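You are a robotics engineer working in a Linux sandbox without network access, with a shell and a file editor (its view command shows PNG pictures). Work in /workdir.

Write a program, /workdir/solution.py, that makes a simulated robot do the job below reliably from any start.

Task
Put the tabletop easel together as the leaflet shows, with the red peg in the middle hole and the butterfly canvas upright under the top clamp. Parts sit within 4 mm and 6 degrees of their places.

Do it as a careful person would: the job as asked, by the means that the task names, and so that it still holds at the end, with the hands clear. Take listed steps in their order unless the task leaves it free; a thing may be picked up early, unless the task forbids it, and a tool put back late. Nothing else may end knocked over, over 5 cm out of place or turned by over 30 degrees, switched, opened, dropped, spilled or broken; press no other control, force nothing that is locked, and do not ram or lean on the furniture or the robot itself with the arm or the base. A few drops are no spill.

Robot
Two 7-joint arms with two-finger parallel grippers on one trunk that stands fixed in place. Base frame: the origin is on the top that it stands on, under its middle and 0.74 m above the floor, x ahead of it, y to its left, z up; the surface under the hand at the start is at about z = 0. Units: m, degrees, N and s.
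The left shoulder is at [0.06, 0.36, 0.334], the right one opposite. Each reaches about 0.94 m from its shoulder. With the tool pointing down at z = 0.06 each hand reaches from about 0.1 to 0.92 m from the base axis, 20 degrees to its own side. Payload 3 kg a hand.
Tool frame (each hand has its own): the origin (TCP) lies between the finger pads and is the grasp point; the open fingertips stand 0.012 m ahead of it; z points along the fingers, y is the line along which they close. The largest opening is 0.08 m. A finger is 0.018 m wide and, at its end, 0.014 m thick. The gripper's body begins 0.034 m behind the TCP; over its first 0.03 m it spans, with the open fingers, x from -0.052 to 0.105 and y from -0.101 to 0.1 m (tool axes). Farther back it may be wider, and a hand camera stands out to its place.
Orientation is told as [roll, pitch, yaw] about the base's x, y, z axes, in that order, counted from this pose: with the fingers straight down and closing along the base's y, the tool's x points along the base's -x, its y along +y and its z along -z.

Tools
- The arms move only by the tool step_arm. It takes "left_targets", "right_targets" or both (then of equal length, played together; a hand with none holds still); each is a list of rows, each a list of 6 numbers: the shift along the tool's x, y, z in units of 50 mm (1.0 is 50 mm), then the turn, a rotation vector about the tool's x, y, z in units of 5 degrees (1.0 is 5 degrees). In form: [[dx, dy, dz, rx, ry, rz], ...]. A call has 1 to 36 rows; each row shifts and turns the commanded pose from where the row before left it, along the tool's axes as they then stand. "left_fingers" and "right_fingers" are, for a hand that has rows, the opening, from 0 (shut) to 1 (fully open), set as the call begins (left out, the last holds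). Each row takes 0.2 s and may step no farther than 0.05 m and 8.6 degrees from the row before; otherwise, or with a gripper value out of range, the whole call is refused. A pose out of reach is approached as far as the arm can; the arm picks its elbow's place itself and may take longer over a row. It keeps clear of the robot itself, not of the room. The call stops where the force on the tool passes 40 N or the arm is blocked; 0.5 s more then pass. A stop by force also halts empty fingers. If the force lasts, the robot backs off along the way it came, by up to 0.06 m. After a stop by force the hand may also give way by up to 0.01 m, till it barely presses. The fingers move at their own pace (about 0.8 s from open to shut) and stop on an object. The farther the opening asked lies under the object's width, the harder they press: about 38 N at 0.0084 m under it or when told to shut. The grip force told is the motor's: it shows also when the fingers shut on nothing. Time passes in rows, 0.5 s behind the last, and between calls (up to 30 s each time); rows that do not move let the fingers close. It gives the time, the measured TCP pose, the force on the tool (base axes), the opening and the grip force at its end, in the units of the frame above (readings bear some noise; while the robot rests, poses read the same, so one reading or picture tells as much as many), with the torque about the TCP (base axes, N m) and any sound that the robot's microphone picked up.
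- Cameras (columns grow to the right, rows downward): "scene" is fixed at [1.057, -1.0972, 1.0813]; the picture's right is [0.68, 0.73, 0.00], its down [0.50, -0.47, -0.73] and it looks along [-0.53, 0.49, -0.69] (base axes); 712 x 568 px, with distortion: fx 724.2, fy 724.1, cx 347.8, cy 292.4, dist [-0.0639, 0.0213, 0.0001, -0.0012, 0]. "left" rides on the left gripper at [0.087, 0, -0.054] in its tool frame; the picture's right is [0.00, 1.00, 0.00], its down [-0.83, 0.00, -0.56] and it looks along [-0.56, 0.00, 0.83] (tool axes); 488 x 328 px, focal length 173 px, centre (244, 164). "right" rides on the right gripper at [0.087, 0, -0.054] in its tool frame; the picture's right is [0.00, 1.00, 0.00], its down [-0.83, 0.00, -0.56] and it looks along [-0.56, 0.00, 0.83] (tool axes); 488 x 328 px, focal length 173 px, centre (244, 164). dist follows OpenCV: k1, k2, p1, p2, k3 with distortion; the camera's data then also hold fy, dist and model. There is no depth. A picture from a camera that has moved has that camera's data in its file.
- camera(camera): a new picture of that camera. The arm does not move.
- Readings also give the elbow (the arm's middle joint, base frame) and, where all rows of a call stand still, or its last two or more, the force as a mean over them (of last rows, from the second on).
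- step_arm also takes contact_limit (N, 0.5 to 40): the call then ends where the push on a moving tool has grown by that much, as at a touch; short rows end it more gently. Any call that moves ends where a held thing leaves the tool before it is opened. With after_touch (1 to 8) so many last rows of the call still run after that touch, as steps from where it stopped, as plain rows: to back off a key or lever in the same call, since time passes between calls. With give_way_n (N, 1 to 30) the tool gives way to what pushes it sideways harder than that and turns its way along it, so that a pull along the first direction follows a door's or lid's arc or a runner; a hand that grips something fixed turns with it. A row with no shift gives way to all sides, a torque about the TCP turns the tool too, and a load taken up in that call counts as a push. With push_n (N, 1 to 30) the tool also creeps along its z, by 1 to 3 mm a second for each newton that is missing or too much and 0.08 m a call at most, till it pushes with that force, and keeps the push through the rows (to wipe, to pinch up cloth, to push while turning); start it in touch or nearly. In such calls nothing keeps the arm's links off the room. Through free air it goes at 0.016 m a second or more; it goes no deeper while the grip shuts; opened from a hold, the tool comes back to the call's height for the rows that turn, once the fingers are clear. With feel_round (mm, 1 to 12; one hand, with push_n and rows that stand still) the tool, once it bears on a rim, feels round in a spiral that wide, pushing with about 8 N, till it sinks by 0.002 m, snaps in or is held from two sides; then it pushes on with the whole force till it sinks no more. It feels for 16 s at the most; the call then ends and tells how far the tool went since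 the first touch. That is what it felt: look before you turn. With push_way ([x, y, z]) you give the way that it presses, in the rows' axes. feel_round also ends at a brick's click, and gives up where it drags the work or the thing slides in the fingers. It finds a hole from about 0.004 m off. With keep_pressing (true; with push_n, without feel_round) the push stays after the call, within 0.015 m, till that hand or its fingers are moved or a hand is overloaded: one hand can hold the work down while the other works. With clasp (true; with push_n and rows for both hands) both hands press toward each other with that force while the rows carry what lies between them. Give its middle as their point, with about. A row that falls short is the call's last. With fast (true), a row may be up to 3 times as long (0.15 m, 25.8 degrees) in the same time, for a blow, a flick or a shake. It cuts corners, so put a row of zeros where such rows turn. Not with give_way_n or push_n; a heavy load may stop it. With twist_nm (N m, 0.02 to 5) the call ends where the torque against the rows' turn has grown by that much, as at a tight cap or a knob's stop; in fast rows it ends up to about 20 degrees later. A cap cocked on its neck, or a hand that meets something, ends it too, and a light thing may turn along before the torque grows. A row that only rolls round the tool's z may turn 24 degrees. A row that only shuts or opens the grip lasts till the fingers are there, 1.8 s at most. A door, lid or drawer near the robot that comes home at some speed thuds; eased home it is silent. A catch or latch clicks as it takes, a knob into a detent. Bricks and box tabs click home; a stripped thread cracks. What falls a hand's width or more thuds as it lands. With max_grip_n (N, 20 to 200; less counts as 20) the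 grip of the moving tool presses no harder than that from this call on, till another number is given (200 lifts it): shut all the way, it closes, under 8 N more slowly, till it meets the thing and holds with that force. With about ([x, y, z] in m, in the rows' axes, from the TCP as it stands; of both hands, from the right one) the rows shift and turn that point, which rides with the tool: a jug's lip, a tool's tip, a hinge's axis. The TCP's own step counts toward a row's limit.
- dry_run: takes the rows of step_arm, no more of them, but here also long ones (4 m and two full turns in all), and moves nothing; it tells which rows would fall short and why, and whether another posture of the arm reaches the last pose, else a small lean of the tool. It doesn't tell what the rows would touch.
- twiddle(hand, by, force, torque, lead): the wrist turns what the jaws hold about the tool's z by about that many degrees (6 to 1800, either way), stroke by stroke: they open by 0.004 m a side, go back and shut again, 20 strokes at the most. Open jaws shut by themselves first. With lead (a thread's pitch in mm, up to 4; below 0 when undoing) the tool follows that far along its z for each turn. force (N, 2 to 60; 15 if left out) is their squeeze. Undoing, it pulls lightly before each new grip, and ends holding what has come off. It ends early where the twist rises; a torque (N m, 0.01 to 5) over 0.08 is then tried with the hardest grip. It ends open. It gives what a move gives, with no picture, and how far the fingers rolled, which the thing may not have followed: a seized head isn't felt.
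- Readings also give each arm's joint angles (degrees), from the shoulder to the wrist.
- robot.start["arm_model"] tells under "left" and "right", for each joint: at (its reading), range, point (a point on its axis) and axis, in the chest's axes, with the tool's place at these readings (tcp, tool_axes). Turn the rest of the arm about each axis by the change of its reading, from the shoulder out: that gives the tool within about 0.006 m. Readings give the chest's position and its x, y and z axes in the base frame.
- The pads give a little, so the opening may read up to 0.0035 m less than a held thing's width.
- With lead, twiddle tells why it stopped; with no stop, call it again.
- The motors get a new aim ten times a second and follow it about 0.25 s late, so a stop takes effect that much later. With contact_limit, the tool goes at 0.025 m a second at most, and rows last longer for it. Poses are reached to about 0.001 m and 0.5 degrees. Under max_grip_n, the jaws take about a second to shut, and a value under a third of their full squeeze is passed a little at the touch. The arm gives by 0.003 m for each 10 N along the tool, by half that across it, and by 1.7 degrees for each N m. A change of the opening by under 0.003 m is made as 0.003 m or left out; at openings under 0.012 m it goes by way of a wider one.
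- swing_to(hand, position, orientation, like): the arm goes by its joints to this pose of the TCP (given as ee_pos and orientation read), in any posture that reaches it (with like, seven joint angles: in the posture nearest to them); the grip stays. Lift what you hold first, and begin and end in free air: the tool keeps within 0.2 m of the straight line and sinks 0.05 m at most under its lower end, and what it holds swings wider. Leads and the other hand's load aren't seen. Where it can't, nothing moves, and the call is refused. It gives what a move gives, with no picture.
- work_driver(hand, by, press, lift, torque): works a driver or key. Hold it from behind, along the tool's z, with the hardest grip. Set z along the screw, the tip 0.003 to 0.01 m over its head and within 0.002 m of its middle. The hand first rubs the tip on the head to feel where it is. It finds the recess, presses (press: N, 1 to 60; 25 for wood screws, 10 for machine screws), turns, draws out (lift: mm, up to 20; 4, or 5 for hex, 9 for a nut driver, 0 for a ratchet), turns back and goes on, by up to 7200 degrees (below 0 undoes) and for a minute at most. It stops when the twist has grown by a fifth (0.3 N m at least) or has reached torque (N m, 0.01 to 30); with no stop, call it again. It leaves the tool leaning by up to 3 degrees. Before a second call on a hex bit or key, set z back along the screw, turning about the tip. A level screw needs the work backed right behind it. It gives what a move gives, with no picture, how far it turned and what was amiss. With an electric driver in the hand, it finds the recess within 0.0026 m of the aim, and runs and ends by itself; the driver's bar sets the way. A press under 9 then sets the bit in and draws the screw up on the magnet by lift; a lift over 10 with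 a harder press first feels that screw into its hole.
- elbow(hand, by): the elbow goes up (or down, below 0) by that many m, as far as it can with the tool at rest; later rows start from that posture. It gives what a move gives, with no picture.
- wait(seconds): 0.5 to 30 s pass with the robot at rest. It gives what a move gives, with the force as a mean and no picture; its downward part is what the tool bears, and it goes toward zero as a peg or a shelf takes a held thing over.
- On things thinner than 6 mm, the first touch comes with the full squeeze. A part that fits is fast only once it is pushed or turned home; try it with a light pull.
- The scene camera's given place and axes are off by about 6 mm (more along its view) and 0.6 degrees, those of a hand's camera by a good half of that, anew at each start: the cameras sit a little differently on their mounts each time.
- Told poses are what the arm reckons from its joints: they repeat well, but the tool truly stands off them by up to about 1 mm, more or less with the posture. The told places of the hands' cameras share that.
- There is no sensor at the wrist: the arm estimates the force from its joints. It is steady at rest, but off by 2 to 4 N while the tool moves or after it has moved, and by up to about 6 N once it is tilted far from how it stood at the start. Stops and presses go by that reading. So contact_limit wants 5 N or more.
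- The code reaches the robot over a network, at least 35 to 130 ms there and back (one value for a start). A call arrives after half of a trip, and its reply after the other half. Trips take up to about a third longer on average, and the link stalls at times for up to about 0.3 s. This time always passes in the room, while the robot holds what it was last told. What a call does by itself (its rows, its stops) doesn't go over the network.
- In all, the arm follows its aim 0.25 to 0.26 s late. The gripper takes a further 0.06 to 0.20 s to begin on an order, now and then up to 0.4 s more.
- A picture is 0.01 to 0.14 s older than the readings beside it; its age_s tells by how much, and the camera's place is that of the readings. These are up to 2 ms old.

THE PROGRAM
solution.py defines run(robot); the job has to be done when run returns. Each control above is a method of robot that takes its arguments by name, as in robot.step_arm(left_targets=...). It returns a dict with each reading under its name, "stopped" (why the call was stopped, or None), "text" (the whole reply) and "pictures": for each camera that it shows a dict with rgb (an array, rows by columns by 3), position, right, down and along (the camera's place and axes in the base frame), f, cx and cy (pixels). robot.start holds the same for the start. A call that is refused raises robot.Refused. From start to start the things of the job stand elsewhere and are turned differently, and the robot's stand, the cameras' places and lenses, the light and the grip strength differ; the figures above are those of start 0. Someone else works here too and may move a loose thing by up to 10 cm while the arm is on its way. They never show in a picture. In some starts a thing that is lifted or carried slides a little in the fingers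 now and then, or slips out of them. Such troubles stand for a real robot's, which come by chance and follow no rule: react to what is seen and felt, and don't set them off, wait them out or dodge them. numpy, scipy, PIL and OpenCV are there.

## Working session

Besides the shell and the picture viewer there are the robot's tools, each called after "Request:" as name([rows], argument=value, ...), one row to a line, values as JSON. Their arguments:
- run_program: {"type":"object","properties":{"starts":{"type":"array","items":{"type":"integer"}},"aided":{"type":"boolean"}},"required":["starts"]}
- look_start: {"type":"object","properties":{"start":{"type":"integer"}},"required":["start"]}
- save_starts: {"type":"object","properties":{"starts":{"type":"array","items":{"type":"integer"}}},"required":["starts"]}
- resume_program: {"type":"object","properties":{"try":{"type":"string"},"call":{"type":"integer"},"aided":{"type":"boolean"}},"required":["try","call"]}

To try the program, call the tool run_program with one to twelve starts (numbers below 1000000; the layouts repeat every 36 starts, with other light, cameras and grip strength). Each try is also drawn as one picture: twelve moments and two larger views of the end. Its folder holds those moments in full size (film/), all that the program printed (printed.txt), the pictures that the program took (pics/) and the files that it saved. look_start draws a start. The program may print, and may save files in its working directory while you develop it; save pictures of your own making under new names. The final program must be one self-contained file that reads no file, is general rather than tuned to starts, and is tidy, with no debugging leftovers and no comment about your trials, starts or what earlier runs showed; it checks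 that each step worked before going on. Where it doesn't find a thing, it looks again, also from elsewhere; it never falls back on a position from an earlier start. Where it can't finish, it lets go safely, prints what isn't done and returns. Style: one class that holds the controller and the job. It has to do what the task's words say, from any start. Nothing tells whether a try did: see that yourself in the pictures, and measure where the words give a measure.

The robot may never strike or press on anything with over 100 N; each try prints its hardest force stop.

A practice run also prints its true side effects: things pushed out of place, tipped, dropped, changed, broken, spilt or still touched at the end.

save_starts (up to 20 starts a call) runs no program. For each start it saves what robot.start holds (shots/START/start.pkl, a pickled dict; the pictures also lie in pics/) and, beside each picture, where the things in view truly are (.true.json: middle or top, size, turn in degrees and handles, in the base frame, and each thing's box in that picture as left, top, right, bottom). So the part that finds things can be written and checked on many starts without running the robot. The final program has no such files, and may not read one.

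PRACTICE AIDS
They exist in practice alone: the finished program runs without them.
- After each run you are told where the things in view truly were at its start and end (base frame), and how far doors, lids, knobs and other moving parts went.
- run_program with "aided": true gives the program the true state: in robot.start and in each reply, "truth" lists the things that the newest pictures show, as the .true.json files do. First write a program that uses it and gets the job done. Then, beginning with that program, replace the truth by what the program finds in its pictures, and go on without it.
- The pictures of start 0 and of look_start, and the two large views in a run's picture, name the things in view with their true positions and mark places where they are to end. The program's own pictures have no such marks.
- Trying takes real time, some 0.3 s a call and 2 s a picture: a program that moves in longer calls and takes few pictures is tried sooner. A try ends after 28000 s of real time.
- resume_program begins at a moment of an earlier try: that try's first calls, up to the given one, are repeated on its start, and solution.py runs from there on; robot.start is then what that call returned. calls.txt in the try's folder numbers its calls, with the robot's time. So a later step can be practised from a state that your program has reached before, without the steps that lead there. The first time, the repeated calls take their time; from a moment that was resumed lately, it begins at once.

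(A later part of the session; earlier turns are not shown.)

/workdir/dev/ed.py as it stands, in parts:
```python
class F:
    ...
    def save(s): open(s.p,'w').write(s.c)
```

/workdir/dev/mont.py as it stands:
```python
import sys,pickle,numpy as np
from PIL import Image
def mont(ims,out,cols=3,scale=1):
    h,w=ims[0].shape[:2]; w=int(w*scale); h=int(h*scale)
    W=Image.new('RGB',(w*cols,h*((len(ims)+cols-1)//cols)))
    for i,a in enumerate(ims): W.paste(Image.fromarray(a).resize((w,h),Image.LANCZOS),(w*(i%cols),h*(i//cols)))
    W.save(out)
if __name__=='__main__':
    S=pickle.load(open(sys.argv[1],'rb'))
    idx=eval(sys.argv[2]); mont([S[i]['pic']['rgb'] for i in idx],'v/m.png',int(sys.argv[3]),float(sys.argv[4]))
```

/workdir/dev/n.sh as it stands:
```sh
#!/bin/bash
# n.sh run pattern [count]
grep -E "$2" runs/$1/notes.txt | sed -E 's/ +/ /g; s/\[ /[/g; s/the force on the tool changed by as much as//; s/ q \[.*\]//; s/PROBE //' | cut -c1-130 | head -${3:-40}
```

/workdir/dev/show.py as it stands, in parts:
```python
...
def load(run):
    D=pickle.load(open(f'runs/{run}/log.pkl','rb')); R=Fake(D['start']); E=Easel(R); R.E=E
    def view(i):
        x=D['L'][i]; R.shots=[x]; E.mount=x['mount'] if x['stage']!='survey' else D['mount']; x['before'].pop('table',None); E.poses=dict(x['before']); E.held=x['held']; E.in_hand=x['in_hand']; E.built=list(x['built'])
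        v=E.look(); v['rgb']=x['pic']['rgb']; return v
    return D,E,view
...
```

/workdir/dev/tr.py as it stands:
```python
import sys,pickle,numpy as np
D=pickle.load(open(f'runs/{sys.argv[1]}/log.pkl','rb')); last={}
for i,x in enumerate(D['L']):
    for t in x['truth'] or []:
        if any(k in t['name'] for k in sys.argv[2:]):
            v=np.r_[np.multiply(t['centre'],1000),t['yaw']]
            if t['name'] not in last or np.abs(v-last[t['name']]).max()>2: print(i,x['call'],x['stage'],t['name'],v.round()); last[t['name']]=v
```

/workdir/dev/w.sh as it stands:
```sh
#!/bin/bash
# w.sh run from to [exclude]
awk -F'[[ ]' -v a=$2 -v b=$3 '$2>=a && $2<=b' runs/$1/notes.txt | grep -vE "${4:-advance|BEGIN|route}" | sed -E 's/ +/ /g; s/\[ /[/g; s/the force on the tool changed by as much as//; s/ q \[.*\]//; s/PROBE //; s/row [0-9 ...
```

View /workdir/v/m.png

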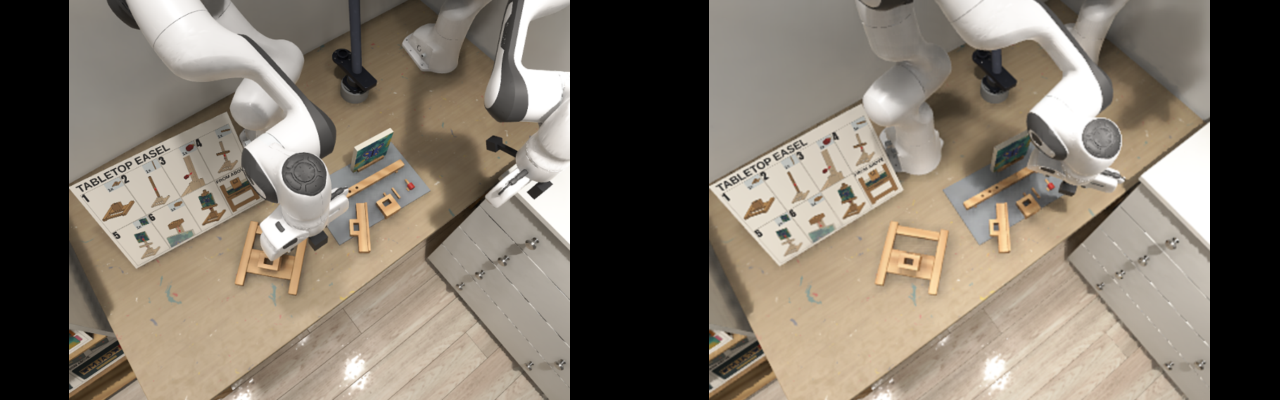

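```bash
cd /workdir; dev/w.sh 052_start114 0 22 'advance'; head -24 runs/052_start114/calls.txt | tr '\n' ';'; OMP_NUM_THREADS=1 python3 dev/tr.py 052_start114 leaflet | head -20; ls runs/052_start114 runs/052_start114/film; grep -E "^\[71[89]|^\[726" runs/052_start108/notes.txt
```

```text
[17 search] found 0.72
[17 search] found 0.79
[17 search] refit v [0, 1, 2, 3, 4, 5] 0.74 ledge [-0. -0.1 -0.1 -0.3 0. 0. ]
[17 search] refit v [0, 1, 2, 3, 4, 5] 0.39 ledge [0.2 -0.2 0.1 -0. -0.3 -0.1]
[17 search] refit v [0, 1, 2, 3, 4, 5] 0.38 ledge [-0.1 0.5 2.4 -2.9 1.7 -0. ]
[17 search] refit v [0, 1, 2, 3, 4, 5] 0.26 ledge [-2.1 0.6 2.5 3. 12. -1. ]
[17 search] found 0.74
[17 search] refit v [0, 1, 2, 3, 4, 5] 0.76 clamp [-0. -0. 0.1 -0.1 0.3 0. ]
[17 search] refit v [0, 1, 2, 3, 4, 5] 0.65 clamp [-0. -0. 0.1 0.3 0.2 0.1]
[17 search] refit v [0, 1, 2, 3, 4, 5] 0.44 clamp [0.1 0. -0. 0.1 0.4 0.1]
[17 search] refit v [0, 1, 2, 3, 4, 5] 0.44 clamp [-0.4 0.4 1.5 1.5 3.6 -0.8]
[17 search] found 0.76
[17 search] found 0.72
[17 survey] survey 0.77
[17 survey] mount [81.7 -0.1 -51.7 -26.9 -27. 86.6]
[17 pick_up foot] BEGIN
[17 pick_up foot] grip plan_placing [0. 25. 50. 114. -114. 24.] [0. 0. 0.] 56 78 [-27. 7. -11. 146. 5. 51. 3.] 0
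[21 take foot] fit v [6] 0.61 foot [0. -0.2 -1.6 0.3 -0.1 -0.2]
[21 take foot] fit v [6] 0.61 foot [-0. -0. -0. -0. 0. 0.]
[22 take foot] slide err [0.2 0.2 -0. -0. -0.1 -0. ] F [0.2, -1.2, -0.5] w 80.1 
1 2.4 s swing_to;2 4.0 s swing_to;3 5.6 s swing_to;4 5.7 s camera;5 7.2 s swing_to;6 8.8 s swing_to;7 8.9 s camera;8 10.4 s swing_to;9 11.9 s swing_to;10 12.0 s camera;11 14.1 s swing_to;12 14.2 s camera;13 15.7 s swing_to;14 17.2 s swing_to;15 17.3 s camera;16 19.5 s swing_to;17 19.5 s camera;18 30.0 s step_arm;19 31.6 s swing_to;20 33.4 s swing_to;21 33.5 s camera;22 36.1 s step_arm;23 36.2 s camera;24 38.2 s step_arm;0 4 survey easel leaflet [  38. -677.  133.   89.]
runs/052_start114:
calls.txt
film
film.png
log.pkl
notes.txt
pics
printed.txt
solution.py

runs/052_start114/film:
00_0s.png
01_30s.png
02_56s.png
03_74s.png
04_98s.png
05_135s.png
06_180s.png
07_231s.png
08_293s.png
09_347s.png
10_443s.png
11_527s.png
[719 stand_up] STOP stopped (left hand): the force on the tool passed its limit at 40 N (the readings are from after the stop); th [1.9, 1.8, -1.3] w 0.2 22.3 at [335.  65. 485.] t 1404.9
[719 find canvas] BEGIN
[726 find canvas] STOP stopped (left hand): the arm was blocked (forearm on something outside); the commanded pose is now the measure [0.5, 0.2, 1.7] w 79.7 0.0 at [ 455. -284.  197.] t 1422.5
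```

```bash
cd /workdir; cat runs/052_start114/printed.txt; cat > dev/t70.py <<'E'
import sys; sys.path.insert(0,'dev')
from show import load
import pickle, numpy as np
from easel import *
np.set_printoptions(suppress=True, precision=1, linewidth=200)
D=pickle.load(open('runs/052_start114/log.pkl','rb'))
for t in D['start'].get('truth',[]): print(t)
for l in D['L'][:7]:
    print(l['call'], l['tool'][:3,3], l['read']['right_joint angles'], l['read']['right_elbow'], [ (t.get('name'), t) for t in l['truth'] or [] if 'leaf' in str(t)])
print(D['poses']['leaflet'])
E
OMP_NUM_THREADS=1 python3 dev/t70.py | cut -c1-500
```

```text
Setback: the mast slipped out of the fingers.
Setback: the ledge slipped out of the fingers.
Setback: the clamp slipped out of the fingers.
The easel is put together.
built 6 cpu 94
{'name': 'easel foot', 'centre': [0.333, -0.565, 0.035], 'size': [0.174, 0.19, 0.07], 'yaw': -136.0, 'tilt': 0, 'foot_top_z': [0.0, 0.07]}
{'name': 'easel mast', 'centre': [0.309, -0.209, 0.021], 'size': [0.024, 0.016, 0.29], 'yaw': 175.0, 'tilt': 90, 'foot_top_z': [0.013, 0.029]}
{'name': 'ledge peg', 'centre': [0.388, -0.095, 0.015], 'size': [0.017, 0.017, 0.038], 'yaw': 85.0, 'tilt': 90, 'foot_top_z': [0.006, 0.023]}
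{'name': 'canvas ledge', 'centre': [0.409, -0.312, 0.019], 'size': [0.15, 0.055, 0.025], 'yaw': 145.0, 'tilt': 0, 'foot_top_z': [0.006, 0.031]}
{'name': 'butterfly canvas', 'centre': [0.249, -0.144, 0.071], 'size': [0.13, 0.017, 0.13], 'yaw': 85.0, 'tilt': 0, 'foot_top_z': [0.006, 0.136]}
{'name': 'top clamp', 'centre': [0.408, -0.2, 0.019], 'size': [0.052, 0.055, 0.025], 'yaw': 86.0, 'tilt': 1, 'foot_top_z': [0.006, 0.032]}
{'name': 'easel parts board', 'centre': [0.324, -0.21, 0.01], 'size': [0.34, 0.21, 0.02], 'yaw': 85.0, 'tilt': 0, 'foot_top_z': [0.0, 0.02]}
{'name': 'easel leaflet', 'centre': [0.054, -0.682, 0.133], 'size': [0.42, 0.193, 0.265], 'yaw': 85.0, 'tilt': 0, 'foot_top_z': [0.0, 0.265]}
4 [ 414.3 -620.1  255.5] [-27.8, -8.1, -12.6, 138.6, 12.3, 58.7, 47.7] [0.0831, -0.392, 0.658] [('easel leaflet', {'name': 'easel leaflet', 'centre': [0.038, -0.677, 0.133], 'size': [0.42, 0.193, 0.265], 'yaw': 89.0, 'tilt': 0, 'foot_top_z': [0.0, 0.265]})]
7 [ 412.3 -591.6  300. ] [-19.7, -8.4, -10.3, 130.6, -8.2, 76.9, -16.4] [0.0869, -0.3851, 0.6588] [('easel leaflet', {'name': 'easel leaflet', 'centre': [0.038, -0.677, 0.133], 'size': [0.42, 0.193, 0.265], 'yaw': 89.0, 'tilt': 0, 'foot_top_z': [0.0, 0.265]})]
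10 [ 424.1 -554.3  244.9] [-17.1, -16.1, -6.7, 150.5, -23.3, 47.1, -77.2] [0.0491, -0.3669, 0.66] [('easel leaflet', {'name': 'easel leaflet', 'centre': [0.038, -0.677, 0.133], 'size': [0.42, 0.193, 0.265], 'yaw': 89.0, 'tilt': 0, 'foot_top_z': [0.0, 0.265]})]
12 [ 413.9 -200.1  246. ] [22.0, -17.2, 7.4, 150.2, -14.4, 54.0, -56.8] [0.0419, -0.356, 0.6602] []
15 [ 432.3 -249.2  299.1] [9.9, -13.1, 5.5, 135.6, 3.1, 77.7, 4.0] [0.0673, -0.3509, 0.66] []
17 [ 459.9 -177.5  255.3] [13.4, -10.3, 6.5, 141.9, 19.2, 54.0, 62.7] [0.0809, -0.3449, 0.66] []
21 [ 350.3 -582.3  109.6] [-25.0, 6.9, -13.2, 146.1, 5.7, 50.9, 3.3] [0.1589, -0.4271, 0.6379] [('easel leaflet', {'name': 'easel leaflet', 'centre': [0.038, -0.677, 0.133], 'size': [0.42, 0.193, 0.265], 'yaw': 89.0, 'tilt': 0, 'foot_top_z': [0.0, 0.265]})]
[[   0.    -1.     0.    35. ]
 [   1.7    0.     0.  -675. ]
 [   0.     0.     1.     0. ]
 [   0.     0.     0.     1. ]]
```

```bash
cd /workdir; cat > dev/t71.py <<'E'
import sys,glob,pickle, numpy as np
np.set_printoptions(suppress=True, precision=1, linewidth=200)
seen={}
for r in sorted(glob.glob('runs/0[2-5]*_start*')):
    try: D=pickle.load(open(r+'/log.pkl','rb'))
    except Exception: continue
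    if 'start' not in D: continue
    a=[t for t in D['start'].get('truth') or [] if 'leaflet' in t['name']]
    b=[t for l in D['L'] for t in l['truth'] or [] if 'leaflet' in t['name']]
    if a and b:
        n=int(r.split('start')[1])
        c=np.array(a[0]['centre'][:2])*1000; u=np.array([np.cos(np.radians(a[0]['yaw'])),np.sin(np.radians(a[0]['yaw']))])
        end=min((c+s*210*u for s in(-1,1)),key=lambda p:np.linalg.norm(p-(60,-360)))
        seen.setdefault(n%36,[]).append((r[5:],round(np.linalg.norm(end-(60,-360))),(np.array(b[-1]['centre'][:2])*1000-c).round().tolist(),b[-1]['yaw']-a[0]['yaw']))
for k in sorted(seen): 
    print(k, seen[k][0][1], [(x[0],x[2],x[3]) for x in seen[k] if np.abs(x[2]).max()>1], len(seen[k]))
E
OMP_NUM_THREADS=1 python3 dev/t71.py
```

```text
0 127 [] 3
2 155 [] 2
6 113 [('030_start78', [-17.0, 5.0], 5.0), ('034_start78', [-17.0, 5.0], 4.0), ('046_start78', [-17.0, 5.0], 4.0), ('052_start114', [-17.0, 5.0], 4.0)] 4
7 175 [] 1
12 168 [] 1
14 171 [] 2
15 154 [] 1
16 163 [] 3
17 154 [] 1
19 141 [] 3
29 120 [] 1
33 155 [] 2
34 155 [] 2
35 156 [] 1
```

```bash
cd /workdir; grep -E "^\[(68[5-9]|69[0-9]|71[5-9]|72[0-9]|73[0-5]) " runs/052_start108/notes.txt | grep -vE "clasp|refit" | cut -c1-250; cat > dev/t72.py <<'E'
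import sys; sys.path.insert(0,'dev')
import pickle, numpy as np
D=pickle.load(open('runs/052_start108/log.pkl','rb'))
for l in D['L'][154:162]:
    r=l['read']; print(l['call'], r['left_joint angles'], r['left_ee_pos'], r['left_elbow'], r['right_joint angles'], r['right_ee_pos'])
E
python3 dev/t72.py; ls runs/052_start108/film; ls runs/052_start108/pics | tail -5
```

```text
[687 search] PROBE found 0.67
[687 pick_up canvas] grip plan_placing 0
[687 pick_up canvas] grip plan_parking 0
[691 stand_up] route None [2.2, 0.0] [[550, 170, 550], [367, 273, 518], [357, 102, 318], [253, -9, 174], [343, -213, 84]] 0.6
[696 stand_up] slide err [ 0.8 -0.2  0.3  0.1 -0.1  0.1] F [0.4, 1.4, -0.6] w 0.0 q [ 56  41   6 113 -20  14  20] 
[697 stand_up] slide err [ 0.   0.1 -0.3  0.1 -0.2  0.1] F [1.9, 1.0, -2.3] w 0.0 q [ 55  42   7 112 -19  14  19] 
[698 stand_up] slide err [-0.3 -0.1 -0.2 -0.2 -0.  -0.1] F [1.4, 0.9, 4.0] w 0.0 q [  2  33   2 121  12  59  11] 
[699 stand_up] slide err [-0.1  0.   0.2 -0.   0.1 -0.3] F [2.7, 1.5, 2.1] w 0.0 q [  2  33   2 122  12  59  11] 
[715 stand_up] slide err [-0.5  0.7  0.7 -0.  -0.  -0.1] F [0.9, 0.1, -2.2] w 0.0 q [ 58  25  12 121 -19  24  27] 
[716 stand_up] slide err [ 0.  -0.3  0.  -0.  -0.   0. ] F [-0.2, 0.2, 1.6] w 0.0 q [  1   8   2 140  11  66  11] 
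[717 stand_up] slide err [ 0.3  0.5 -0.1 -0.  -0.  -0.1] F [1.6, 1.7, -1.0] w 0.0 q [ 54  11  18 119 -10  39  20] 
[717 stand_up] route None [2.16, 0.0] [[258, -225, 263], [314, 114, 509], [423, -70, 408], [484, 70, 497], [550, 170, 550]] 0.6
[719 stand_up] STOP stopped (left hand): the force on the tool passed its limit at 40 N (the readings are from after the stop); th [1.9, 1.8, -1.3] w 0.2 22.3 at [335.  65. 485.] t 1404.9
[719 find canvas] BEGIN
[725 search] PROBE found 0.63
[726 find canvas] STOP stopped (left hand): the arm was blocked (forearm on something outside); the commanded pose is now the measure [0.5, 0.2, 1.7] w 79.7 0.0 at [ 455. -284.  197.] t 1422.5
[729 search] PROBE found 0.62
685 [21.5, -4.4, -0.3, 91.6, -0.1, 92.8, 21.2] [0.5498, 0.1701, 0.55] [0.1139, 0.3391, 0.6551] [8.5, 6.0, -3.3, 142.7, 22.4, 39.9, 47.1] [0.5014, -0.2957, 0.1391]
687 [21.5, -4.4, -0.3, 91.6, -0.1, 92.9, 21.2] [0.5497, 0.1698, 0.55] [0.1139, 0.3391, 0.6551] [5.0, -12.6, 3.5, 165.8, 26.4, 35.2, 45.5] [0.3731, -0.295, 0.1388]
722 [40.4, -40.2, 1.7, 139.2, 13.9, 62.5, -14.0] [0.3348, 0.0654, 0.4854] [-0.049, 0.4488, 0.629] [1.7, -24.3, 6.7, 155.0, 21.0, 55.3, 61.0] [0.4118, -0.272, 0.2555]
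725 [40.4, -40.2, 1.7, 139.2, 13.9, 62.5, -14.0] [0.3349, 0.0655, 0.4855] [-0.049, 0.4488, 0.629] [6.3, -12.3, -1.8, 143.6, -16.2, 57.0, -51.8] [0.4783, -0.3616, 0.2546]
729 [37.6, -40.3, 3.8, 139.2, 15.8, 62.7, -15.5] [0.3349, 0.0652, 0.4853] [-0.0561, 0.442, 0.6282] [6.4, -7.7, 6.3, 148.9, 21.1, 45.5, 56.8] [0.4556, -0.2418, 0.1974]
731 [37.6, -40.3, 3.8, 139.2, 15.8, 62.7, -15.5] [0.3347, 0.0651, 0.4852] [-0.0561, 0.442, 0.6282] [7.4, -24.5, 11.3, 165.1, 31.5, 38.4, 83.0] [0.3859, -0.2341, 0.2066]
734 [37.5, -40.3, 3.8, 139.2, 15.8, 62.7, -15.5] [0.3349, 0.0652, 0.4853] [-0.0561, 0.442, 0.6282] [26.2, -1.4, 16.4, 144.3, -14.1, 48.3, -37.3] [0.3863, -0.0936, 0.1763]
736 [37.6, -40.3, 3.9, 139.1, 15.8, 62.7, -15.5] [0.3348, 0.0649, 0.4853] [-0.055, 0.442, 0.6282] [0.3, -23.5, -0.7, 161.2, -0.4, 57.1, -0.4] [0.3607, -0.3625, 0.2055]
00_0s.png
01_40s.png
02_95s.png
03_148s.png
04_223s.png
05_391s.png
06_549s.png
07_838s.png
08_979s.png
09_1145s.png
10_1423s.png
11_1579s.png
863_right.png
871_right.json
871_right.png
879_right.json
879_right.png
```

```bash
cd /workdir; python3 -c "
from PIL import Image
a=Image.open('runs/052_start108/film/10_1423s.png'); b=Image.open('runs/052_start108/film/00_0s.png'); print(a.size)
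m=Image.new('RGB',(a.width*2,a.height)); m.paste(b,(0,0)); m.paste(a,(a.width,0)); m.save('v/m.png')"
```

```text
(640, 400)
```

View /workdir/v/m.png

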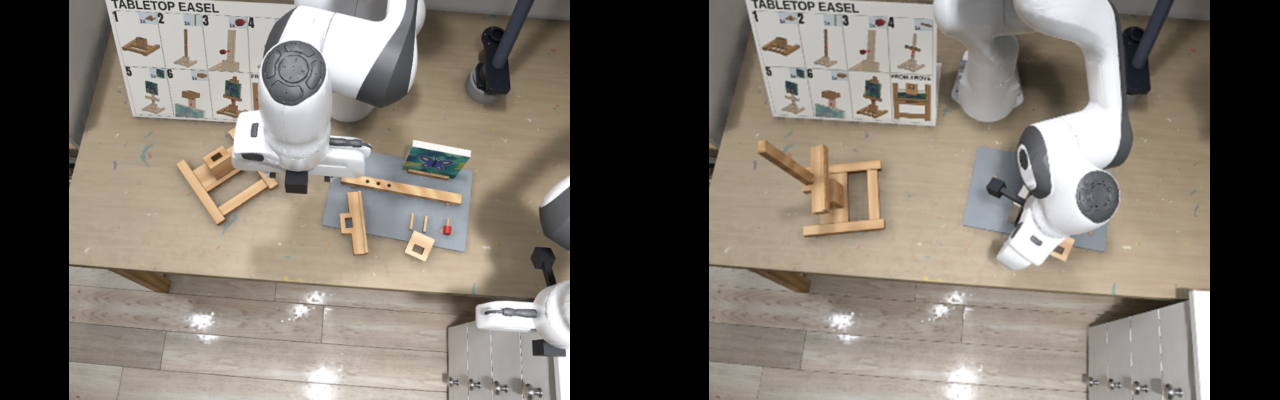

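```bash
cd /workdir; ls shots | head -50 | tr '\n' ' '; cat > dev/t73.py <<'E'
import sys; sys.path.insert(0,'dev')
import pickle, numpy as np, cv2
from PIL import Image
ims=[]
for r in ('052_start114','052_start108','052_start109','052_start110'):
    try: D=pickle.load(open(f'runs/{r}/log.pkl','rb'))
    except Exception as e: print(e); continue
    p=D['start']['pictures']['scene']; im=p['rgb'].copy()
    R=np.array([p['right'],p['down'],p['along']]); c=np.array(p['position'])
    def pr(P):
        l=(np.array(P)/1000-c)@R.T; return cv2.projectPoints(l.reshape(-1,3),np.zeros(3),np.zeros(3),np.array([[p['f'],0,p['cx']],[0,p.get('fy',p['f']),p['cy']],[0,0,1]]),np.array(p.get('dist',[0]*5),float))[0].reshape(-1,2)
    for y in (450,500,550,600):
        q=pr([(x,y,0) for x in range(-200,500,50)]); cv2.polylines(im,[q.astype(np.int32)],False,(255,0,0),1)
    for x in (-200,):
        q=pr([(x,y,0) for y in range(-900,600,50)]); cv2.polylines(im,[q.astype(np.int32)],False,(0,0,255),1)
    ims.append(cv2.resize(im,(712,568)))
Image.fromarray(np.vstack([np.hstack(ims[:2]),np.hstack(ims[2:4])])).save('v/m.png')
E
python3 dev/t73.py; ls -d runs/052*
```

```text
0 1 10 11 12 13 14 15 16 17 18 19 2 20 21 22 23 24 25 26 27 28 29 3 30 31 32 33 34 35 4 5 6 7 8 9 runs/052_start102
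runs/052_start108
runs/052_start109
runs/052_start110
runs/052_start111
runs/052_start112
runs/052_start113
runs/052_start114
```

View /workdir/v/m.png

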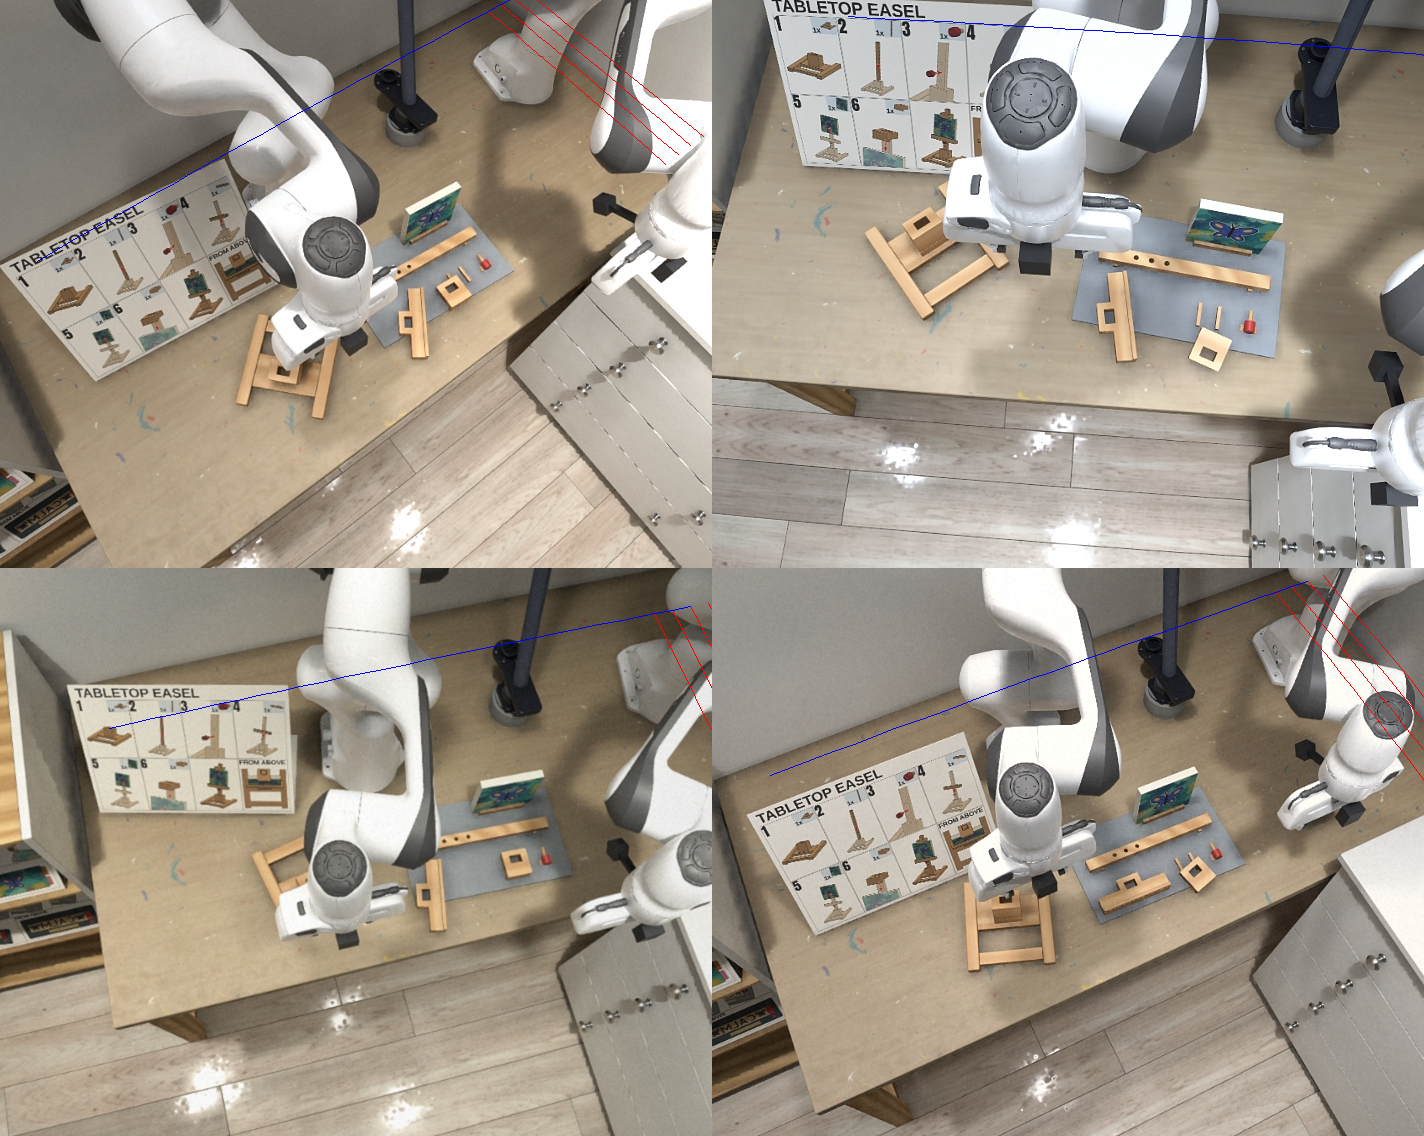

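```bash
cd /workdir; cat > dev/t73.py <<'E'
import sys; sys.path.insert(0,'dev')
import pickle, numpy as np, cv2
from PIL import Image
ims=[]
for r in range(36):
    S=pickle.load(open(f'shots/{r}/start.pkl','rb'))
    p=S['pictures']['scene']
    R=np.array([p['right'],p['down'],p['along']]); c=np.array(p['position'])
    xs,ys=np.meshgrid(np.arange(-350,600,3.),np.arange(350,800,3.),indexing='ij')
    P=np.stack([xs,ys,0*xs],-1).reshape(-1,3)
    l=(P/1000-c)@R.T; q=cv2.projectPoints(l.reshape(-1,3),np.zeros(3),np.zeros(3),np.array([[p['f'],0,p['cx']],[0,p.get('fy',p['f']),p['cy']],[0,0,1]]),np.array(p.get('dist',[0]*5),float))[0].reshape(*xs.shape,2)
    im=cv2.remap(p['rgb'],q.astype(np.float32),None,cv2.INTER_LINEAR)
    if (im.sum(2)>0).mean()>0.45:
        for y in (500,550,600): im[::6,int((y-350)/3)]=(255,0,0)
        cv2.putText(im,str(r),(5,15),0,0.5,(255,255,0)); ims.append(im)
print(len(ims))
while len(ims)%9: ims.append(ims[0]*0)
Image.fromarray(np.vstack([np.hstack(ims[k:k+9]) for k in range(0,len(ims),9)])).save('v/m.png')
E
python3 dev/t73.py
```

```text
22
```

View /workdir/v/m.png

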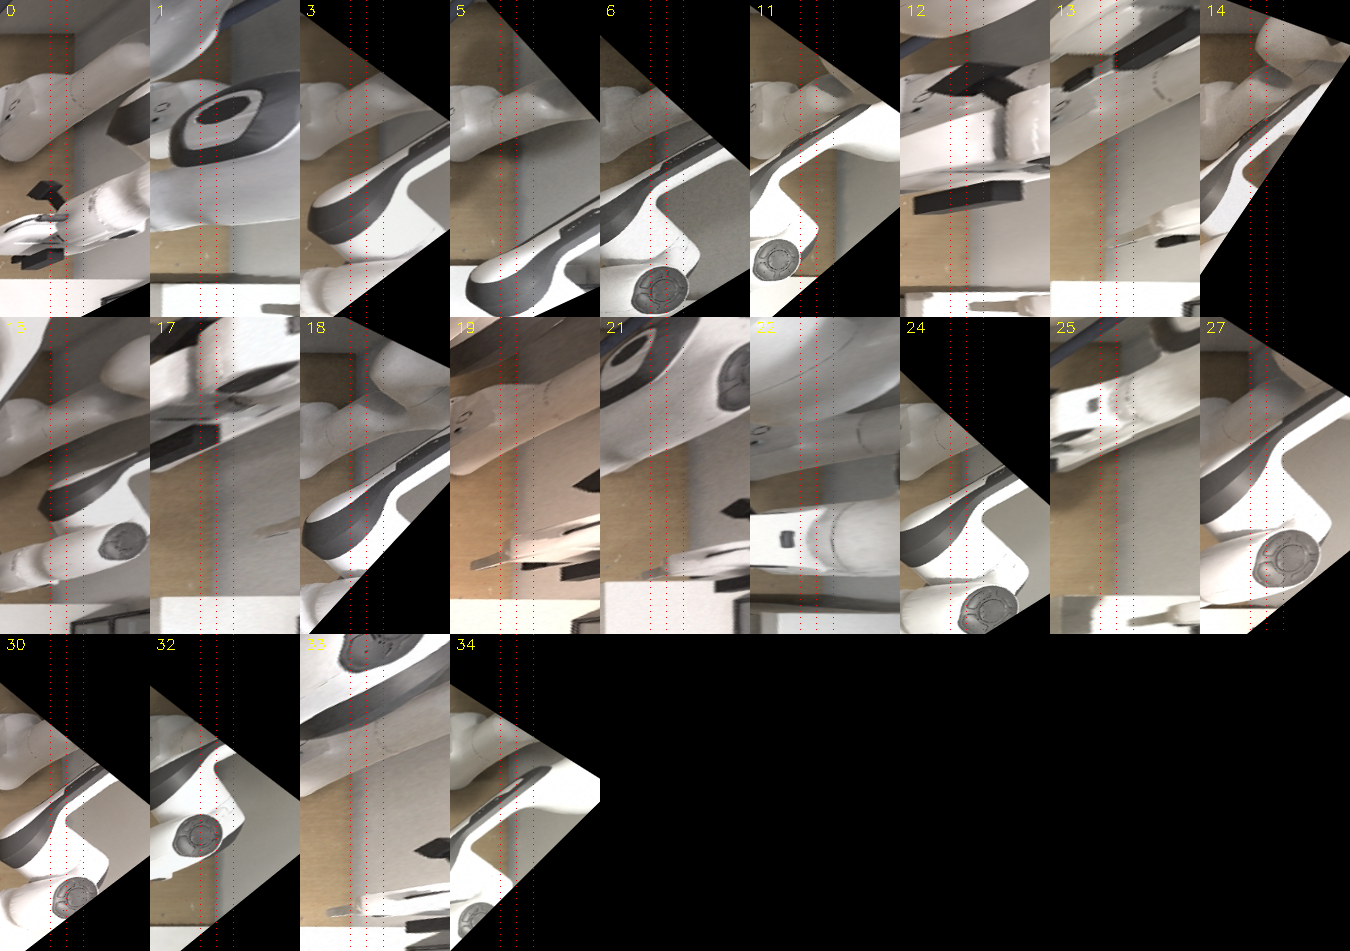

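```bash
cd /workdir; cp dev/core.py dev/core_v8.py; cp dev/job.py dev/job_v8.py; dev/n.sh 052_start108 "pick_up mast|DROP|TROUBLE|park mast.*STOP" 60; OMP_NUM_THREADS=1 python3 dev/tr.py 052_start108 mast | head -40; cat dev/t65.py
```

```text
[20 take foot] TROUBLE the foot is not where it was
[56 pick_up mast] BEGIN
[56 pick_up mast] grip plan_placing [0. 2. 276. 105. 105. -36.] [0. 0. 0.] 24 46 [42. 27. 14. 126. -27. 79. -8.] 0
[66 take mast] DROP planned 15
[69 put mast] DROP mast [328. -249. 134.]
[71 put mast] TROUBLE the mast slipped out of the fingers
[74 pick_up mast] BEGIN
[89 pick_up mast] grip plan_placing 0
[89 pick_up mast] grip plan_parking [0. 5. 142. 47. -47. 81.] [0. 0. 0.] 24 46 [8. -4. 14. 170. 98. 24. 30.] 1
[108 park mast] STOP row 18 :  was asked; the commanded pose now [1.8, 0.5, 2.3] w 23.6 31.1 at [299. 38. 15.] t 205.9
[108 park mast] slide err [-0.5 -0.1 -0.3 0. 0. -0.1] F [1.8, 0.5, 2.3] w 23.6 STOPPED
[109 park mast] STOP row 3 :  was asked; the commanded pose now l [2.2, 0.2, 2.2] w 23.6 30.6 at [299. 38. 15.] t 207.2
[109 park mast] slide err [-0.6 -0.2 -0.3 0. 0. -0.1] F [2.2, 0.2, 2.2] w 23.6 STOPPED
[137 pick_up mast] grip plan_placing 0
[137 pick_up mast] grip plan_parking [0. 6. 100. 69. -69. 69.] [0. 0. 0.] 24 46 [43. 19. 10. 139. -8. 22. 61.] 15
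[154 park mast] STOP row 18 :  was asked; the commanded pose now [2.6, -0.4, 1.4] w 23.8 31.1 at [368. 30. 16.] t 291.4
[154 park mast] slide err [-0.2 0.3 -0. -0.1 0.1 0.2] F [2.6, -0.4, 1.4] w 23.8 STOPPED
[155 park mast] STOP row 3 :  was asked; the commanded pose now l [2.6, -0.8, 1.4] w 23.8 30.7 at [368. 30. 16.] t 292.5
[155 park mast] slide err [-0.3 0.4 -0. -0.1 0.1 0.2] F [2.6, -0.8, 1.4] w 23.8 STOPPED
[183 pick_up mast] grip plan_placing 0
[183 pick_up mast] grip plan_parking [0. 6. 100. 69. -69. 69.] [0. 0. 0.] 24 46 [42. 20. 9. 137. -7. 23. 57.] 13
[202 park mast] STOP row 18 :  was asked; the commanded pose now [0.4, -0.6, 3.0] w 23.6 31.3 at [298. 39. 16.] t 385.5
[202 park mast] slide err [0.6 0.1 0. -0.1 0.2 -0. ] F [0.4, -0.6, 3.0] w 23.6 STOPPED
[203 park mast] STOP row 3 :  was asked; the commanded pose now l [0.4, -0.4, 1.9] w 23.6 30.6 at [298. 39. 16.] t 386.8
[203 park mast] slide err [0.5 0. 0. -0.1 0. -0. ] F [0.4, -0.4, 1.9] w 23.6 STOPPED
[230 pick_up mast] grip plan_placing 0
[230 pick_up mast] grip plan_parking [0. 6. 144. 64. -64. 73.] [0. 0. 0.] 24 46 [67. 17. -3. 141. 24. 21. 88.] 15
[241 park mast] STOP row 9 : the held thing left the tool; the commanded pose is now the measured one [0.4, 0.1, 1.0] w 0.0 21.8 a
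[241 park mast] TROUBLE the mast slipped out of the fingers
[244 pick_up mast] BEGIN
[265 pick_up mast] grip plan_placing 0
[265 pick_up mast] grip plan_parking [0. 6. 191. 75. 75. -66.] [0. 0. 0.] 24 46 [55. 18. 13. 140. -25. 27. -50.] 6
[283 park mast] STOP row 17 :  was asked; the commanded pose now [-0.9, -0.6, 3.4] w 23.6 31.2 at [369. 30. 14.] t 554.1
[283 park mast] slide err [-0.8 0.4 -0.1 0.1 -0.1 0.1] F [-0.9, -0.6, 3.4] w 23.6 STOPPED
[284 park mast] STOP row 3 :  was asked; the commanded pose now l [0.3, -0.9, 2.8] w 23.6 31.4 at [369. 30. 14.] t 555.6
[284 park mast] slide err [-0.9 0.5 -0.1 0.1 -0.1 0.1] F [0.3, -0.9, 2.8] w 23.6 STOPPED
[312 pick_up mast] grip plan_placing 0
[312 pick_up mast] grip plan_parking [0. 11. 191. 75. 75. -66.] [0. 0. 0.] 24 46 [37. 21. 13. 134. 2. 30. 47.] 9
[325 take mast] TROUBLE the mast slipped out of the fingers
[328 pick_up mast] BEGIN
[353 pick_up mast] grip plan_placing 0
[353 pick_up mast] grip plan_parking [0. 6. 191. 75. 75. -66.] [0. 0. 0.] 24 46 [37. 21. 13. 135. 2. 29. 48.] 4
[371 park mast] STOP row 18 :  was asked; the commanded pose now [0.2, -0.4, 3.1] w 23.5 31.1 at [299. 39. 16.] t 699.1
[371 park mast] slide err [-0.3 0.3 -0. -0.1 0.2 -0.1] F [0.2, -0.4, 3.1] w 23.5 STOPPED
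[372 park mast] STOP row 3 :  was asked; the commanded pose now l [0.3, -0.3, 2.2] w 23.5 30.6 at [298. 39. 16.] t 700.3
[372 park mast] slide err [-0.2 0.4 -0. -0.1 0.2 -0.1] F [0.3, -0.3, 2.2] w 23.5 STOPPED
[400 pick_up mast] grip plan_placing 0
[400 pick_up mast] grip plan_parking [0. 11. 190. 69. 69. -69.] [0. 0. 0.] 24 46 [46. 16. 11. 144. -8. 21. 65.] 6
[414 park mast] STOP row 3 : the held thing left the tool; the commanded pose is now the measured one [0.7, -0.7, 0.9] w 0.0 22.1 
[414 park mast] TROUBLE the mast slipped out of the fingers
[417 pick_up mast] BEGIN
[440 pick_up mast] grip plan_placing 0
[440 pick_up mast] grip plan_parking [0. 11. 191. 75. 75. -66.] [0. 0. 0.] 24 36 [39. 16. 15. 142. 6. 26. 50.] 4
[459 park mast] STOP row 17 :  was asked; the commanded pose now [1.7, -1.8, 2.9] w 23.5 31.1 at [367. 30. 21.] t 858.8
[459 park mast] slide err [-0.6 -0.1 -0.1 -0.1 0.1 0.3] F [1.7, -1.8, 2.9] w 23.5 STOPPED
[460 park mast] STOP row 3 :  was asked; the commanded pose now l [1.6, -1.6, 2.7] w 23.5 31.2 at [367. 30. 21.] t 860.1
[460 park mast] slide err [-0.7 -0.2 -0.1 -0.1 0.1 0.2] F [1.6, -1.6, 2.7] w 23.5 STOPPED
[488 pick_up mast] grip plan_placing [0. 8. 276. 101. 101. -42.] [0. 0. 0.] 24 46 [54. 18. 16. 144. -90. 46. -30.] 0
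[519 put mast] TROUBLE the mast did not go into its place
[578 put ledge] TROUBLE the ledge slipped out of the fingers
0 3 survey easel mast [ 311. -220.   21.  173.]
21 72 start easel mast [ 328. -253.   19.  166.]
30 118 find mast easel mast [297.  38.   8. -90.]
39 164 find mast easel mast [325.  30.   8. -90.]
48 211 find mast easel mast [ 268.   69.    8. -135.]
57 242 start easel mast [ 260.   51.    8. -129.]
66 292 find mast easel mast [323.  30.   8.  90.]
85 381 find mast easel mast [252.  39.   8.  90.]
94 415 start easel mast [272.  23.   8.  88.]
104 471 find mast easel mast [413.  29.   8. -90.]
113 511 put mast easel mast [ 409. -753.  242. -169.]
114 520 start easel mast [ 376. -746.  226. -171.]
115 526 put mast easel mast [ 412. -774.  241. -169.]
116 536 release mast easel mast [ 374. -740.  169. -170.]
from show import *
run,call,name=sys.argv[1],int(sys.argv[2]),sys.argv[3]
D,E,view=load(run); x=[l for l in D['L'] if l['call']<=call][-1]; y=[l for l in D['L'] if l['call']>call][0]
E.poses=dict(y['before']); E.built=list(y['built']); E.read(x['read']); E.use('right')
P=E.poses[name]; print(P.round(2), apply(P,MIDDLES[name]))
obs=E.obstacles(name); from collections import Counter
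for label,grips,nxt in (('grips',E.grips(name),E.plan_placing),('holds',E.holds(name),E.plan_parking)):
    C=Counter(); n=0
    for cost,grip,width in grips:
        tools=[E.backed(P@grip,d) for d in (HOVER,40,20,8,0)]
        t=E.tightness(tools,E.fingers(width,width+12),obs)
        if np.isinf(t):
            g=np.array([E.gaps(np.array(tools)[:,None]@np.r_[E.fingers(width,width+12),HAND,WRIST],o[None]).min() for o in obs]); C[f'tight{g.argmin()}']+=1; continue
        if np.isinf(E.posture([tools[0],tools[-1]],obs)[0]): C['reach']+=1; continue
        n+=1
        if n>12: C['untested']+=1; continue
        C['next' if np.isinf(nxt(name,grip,width)[0]) else 'ok']+=1
    print(label,dict(C))
```

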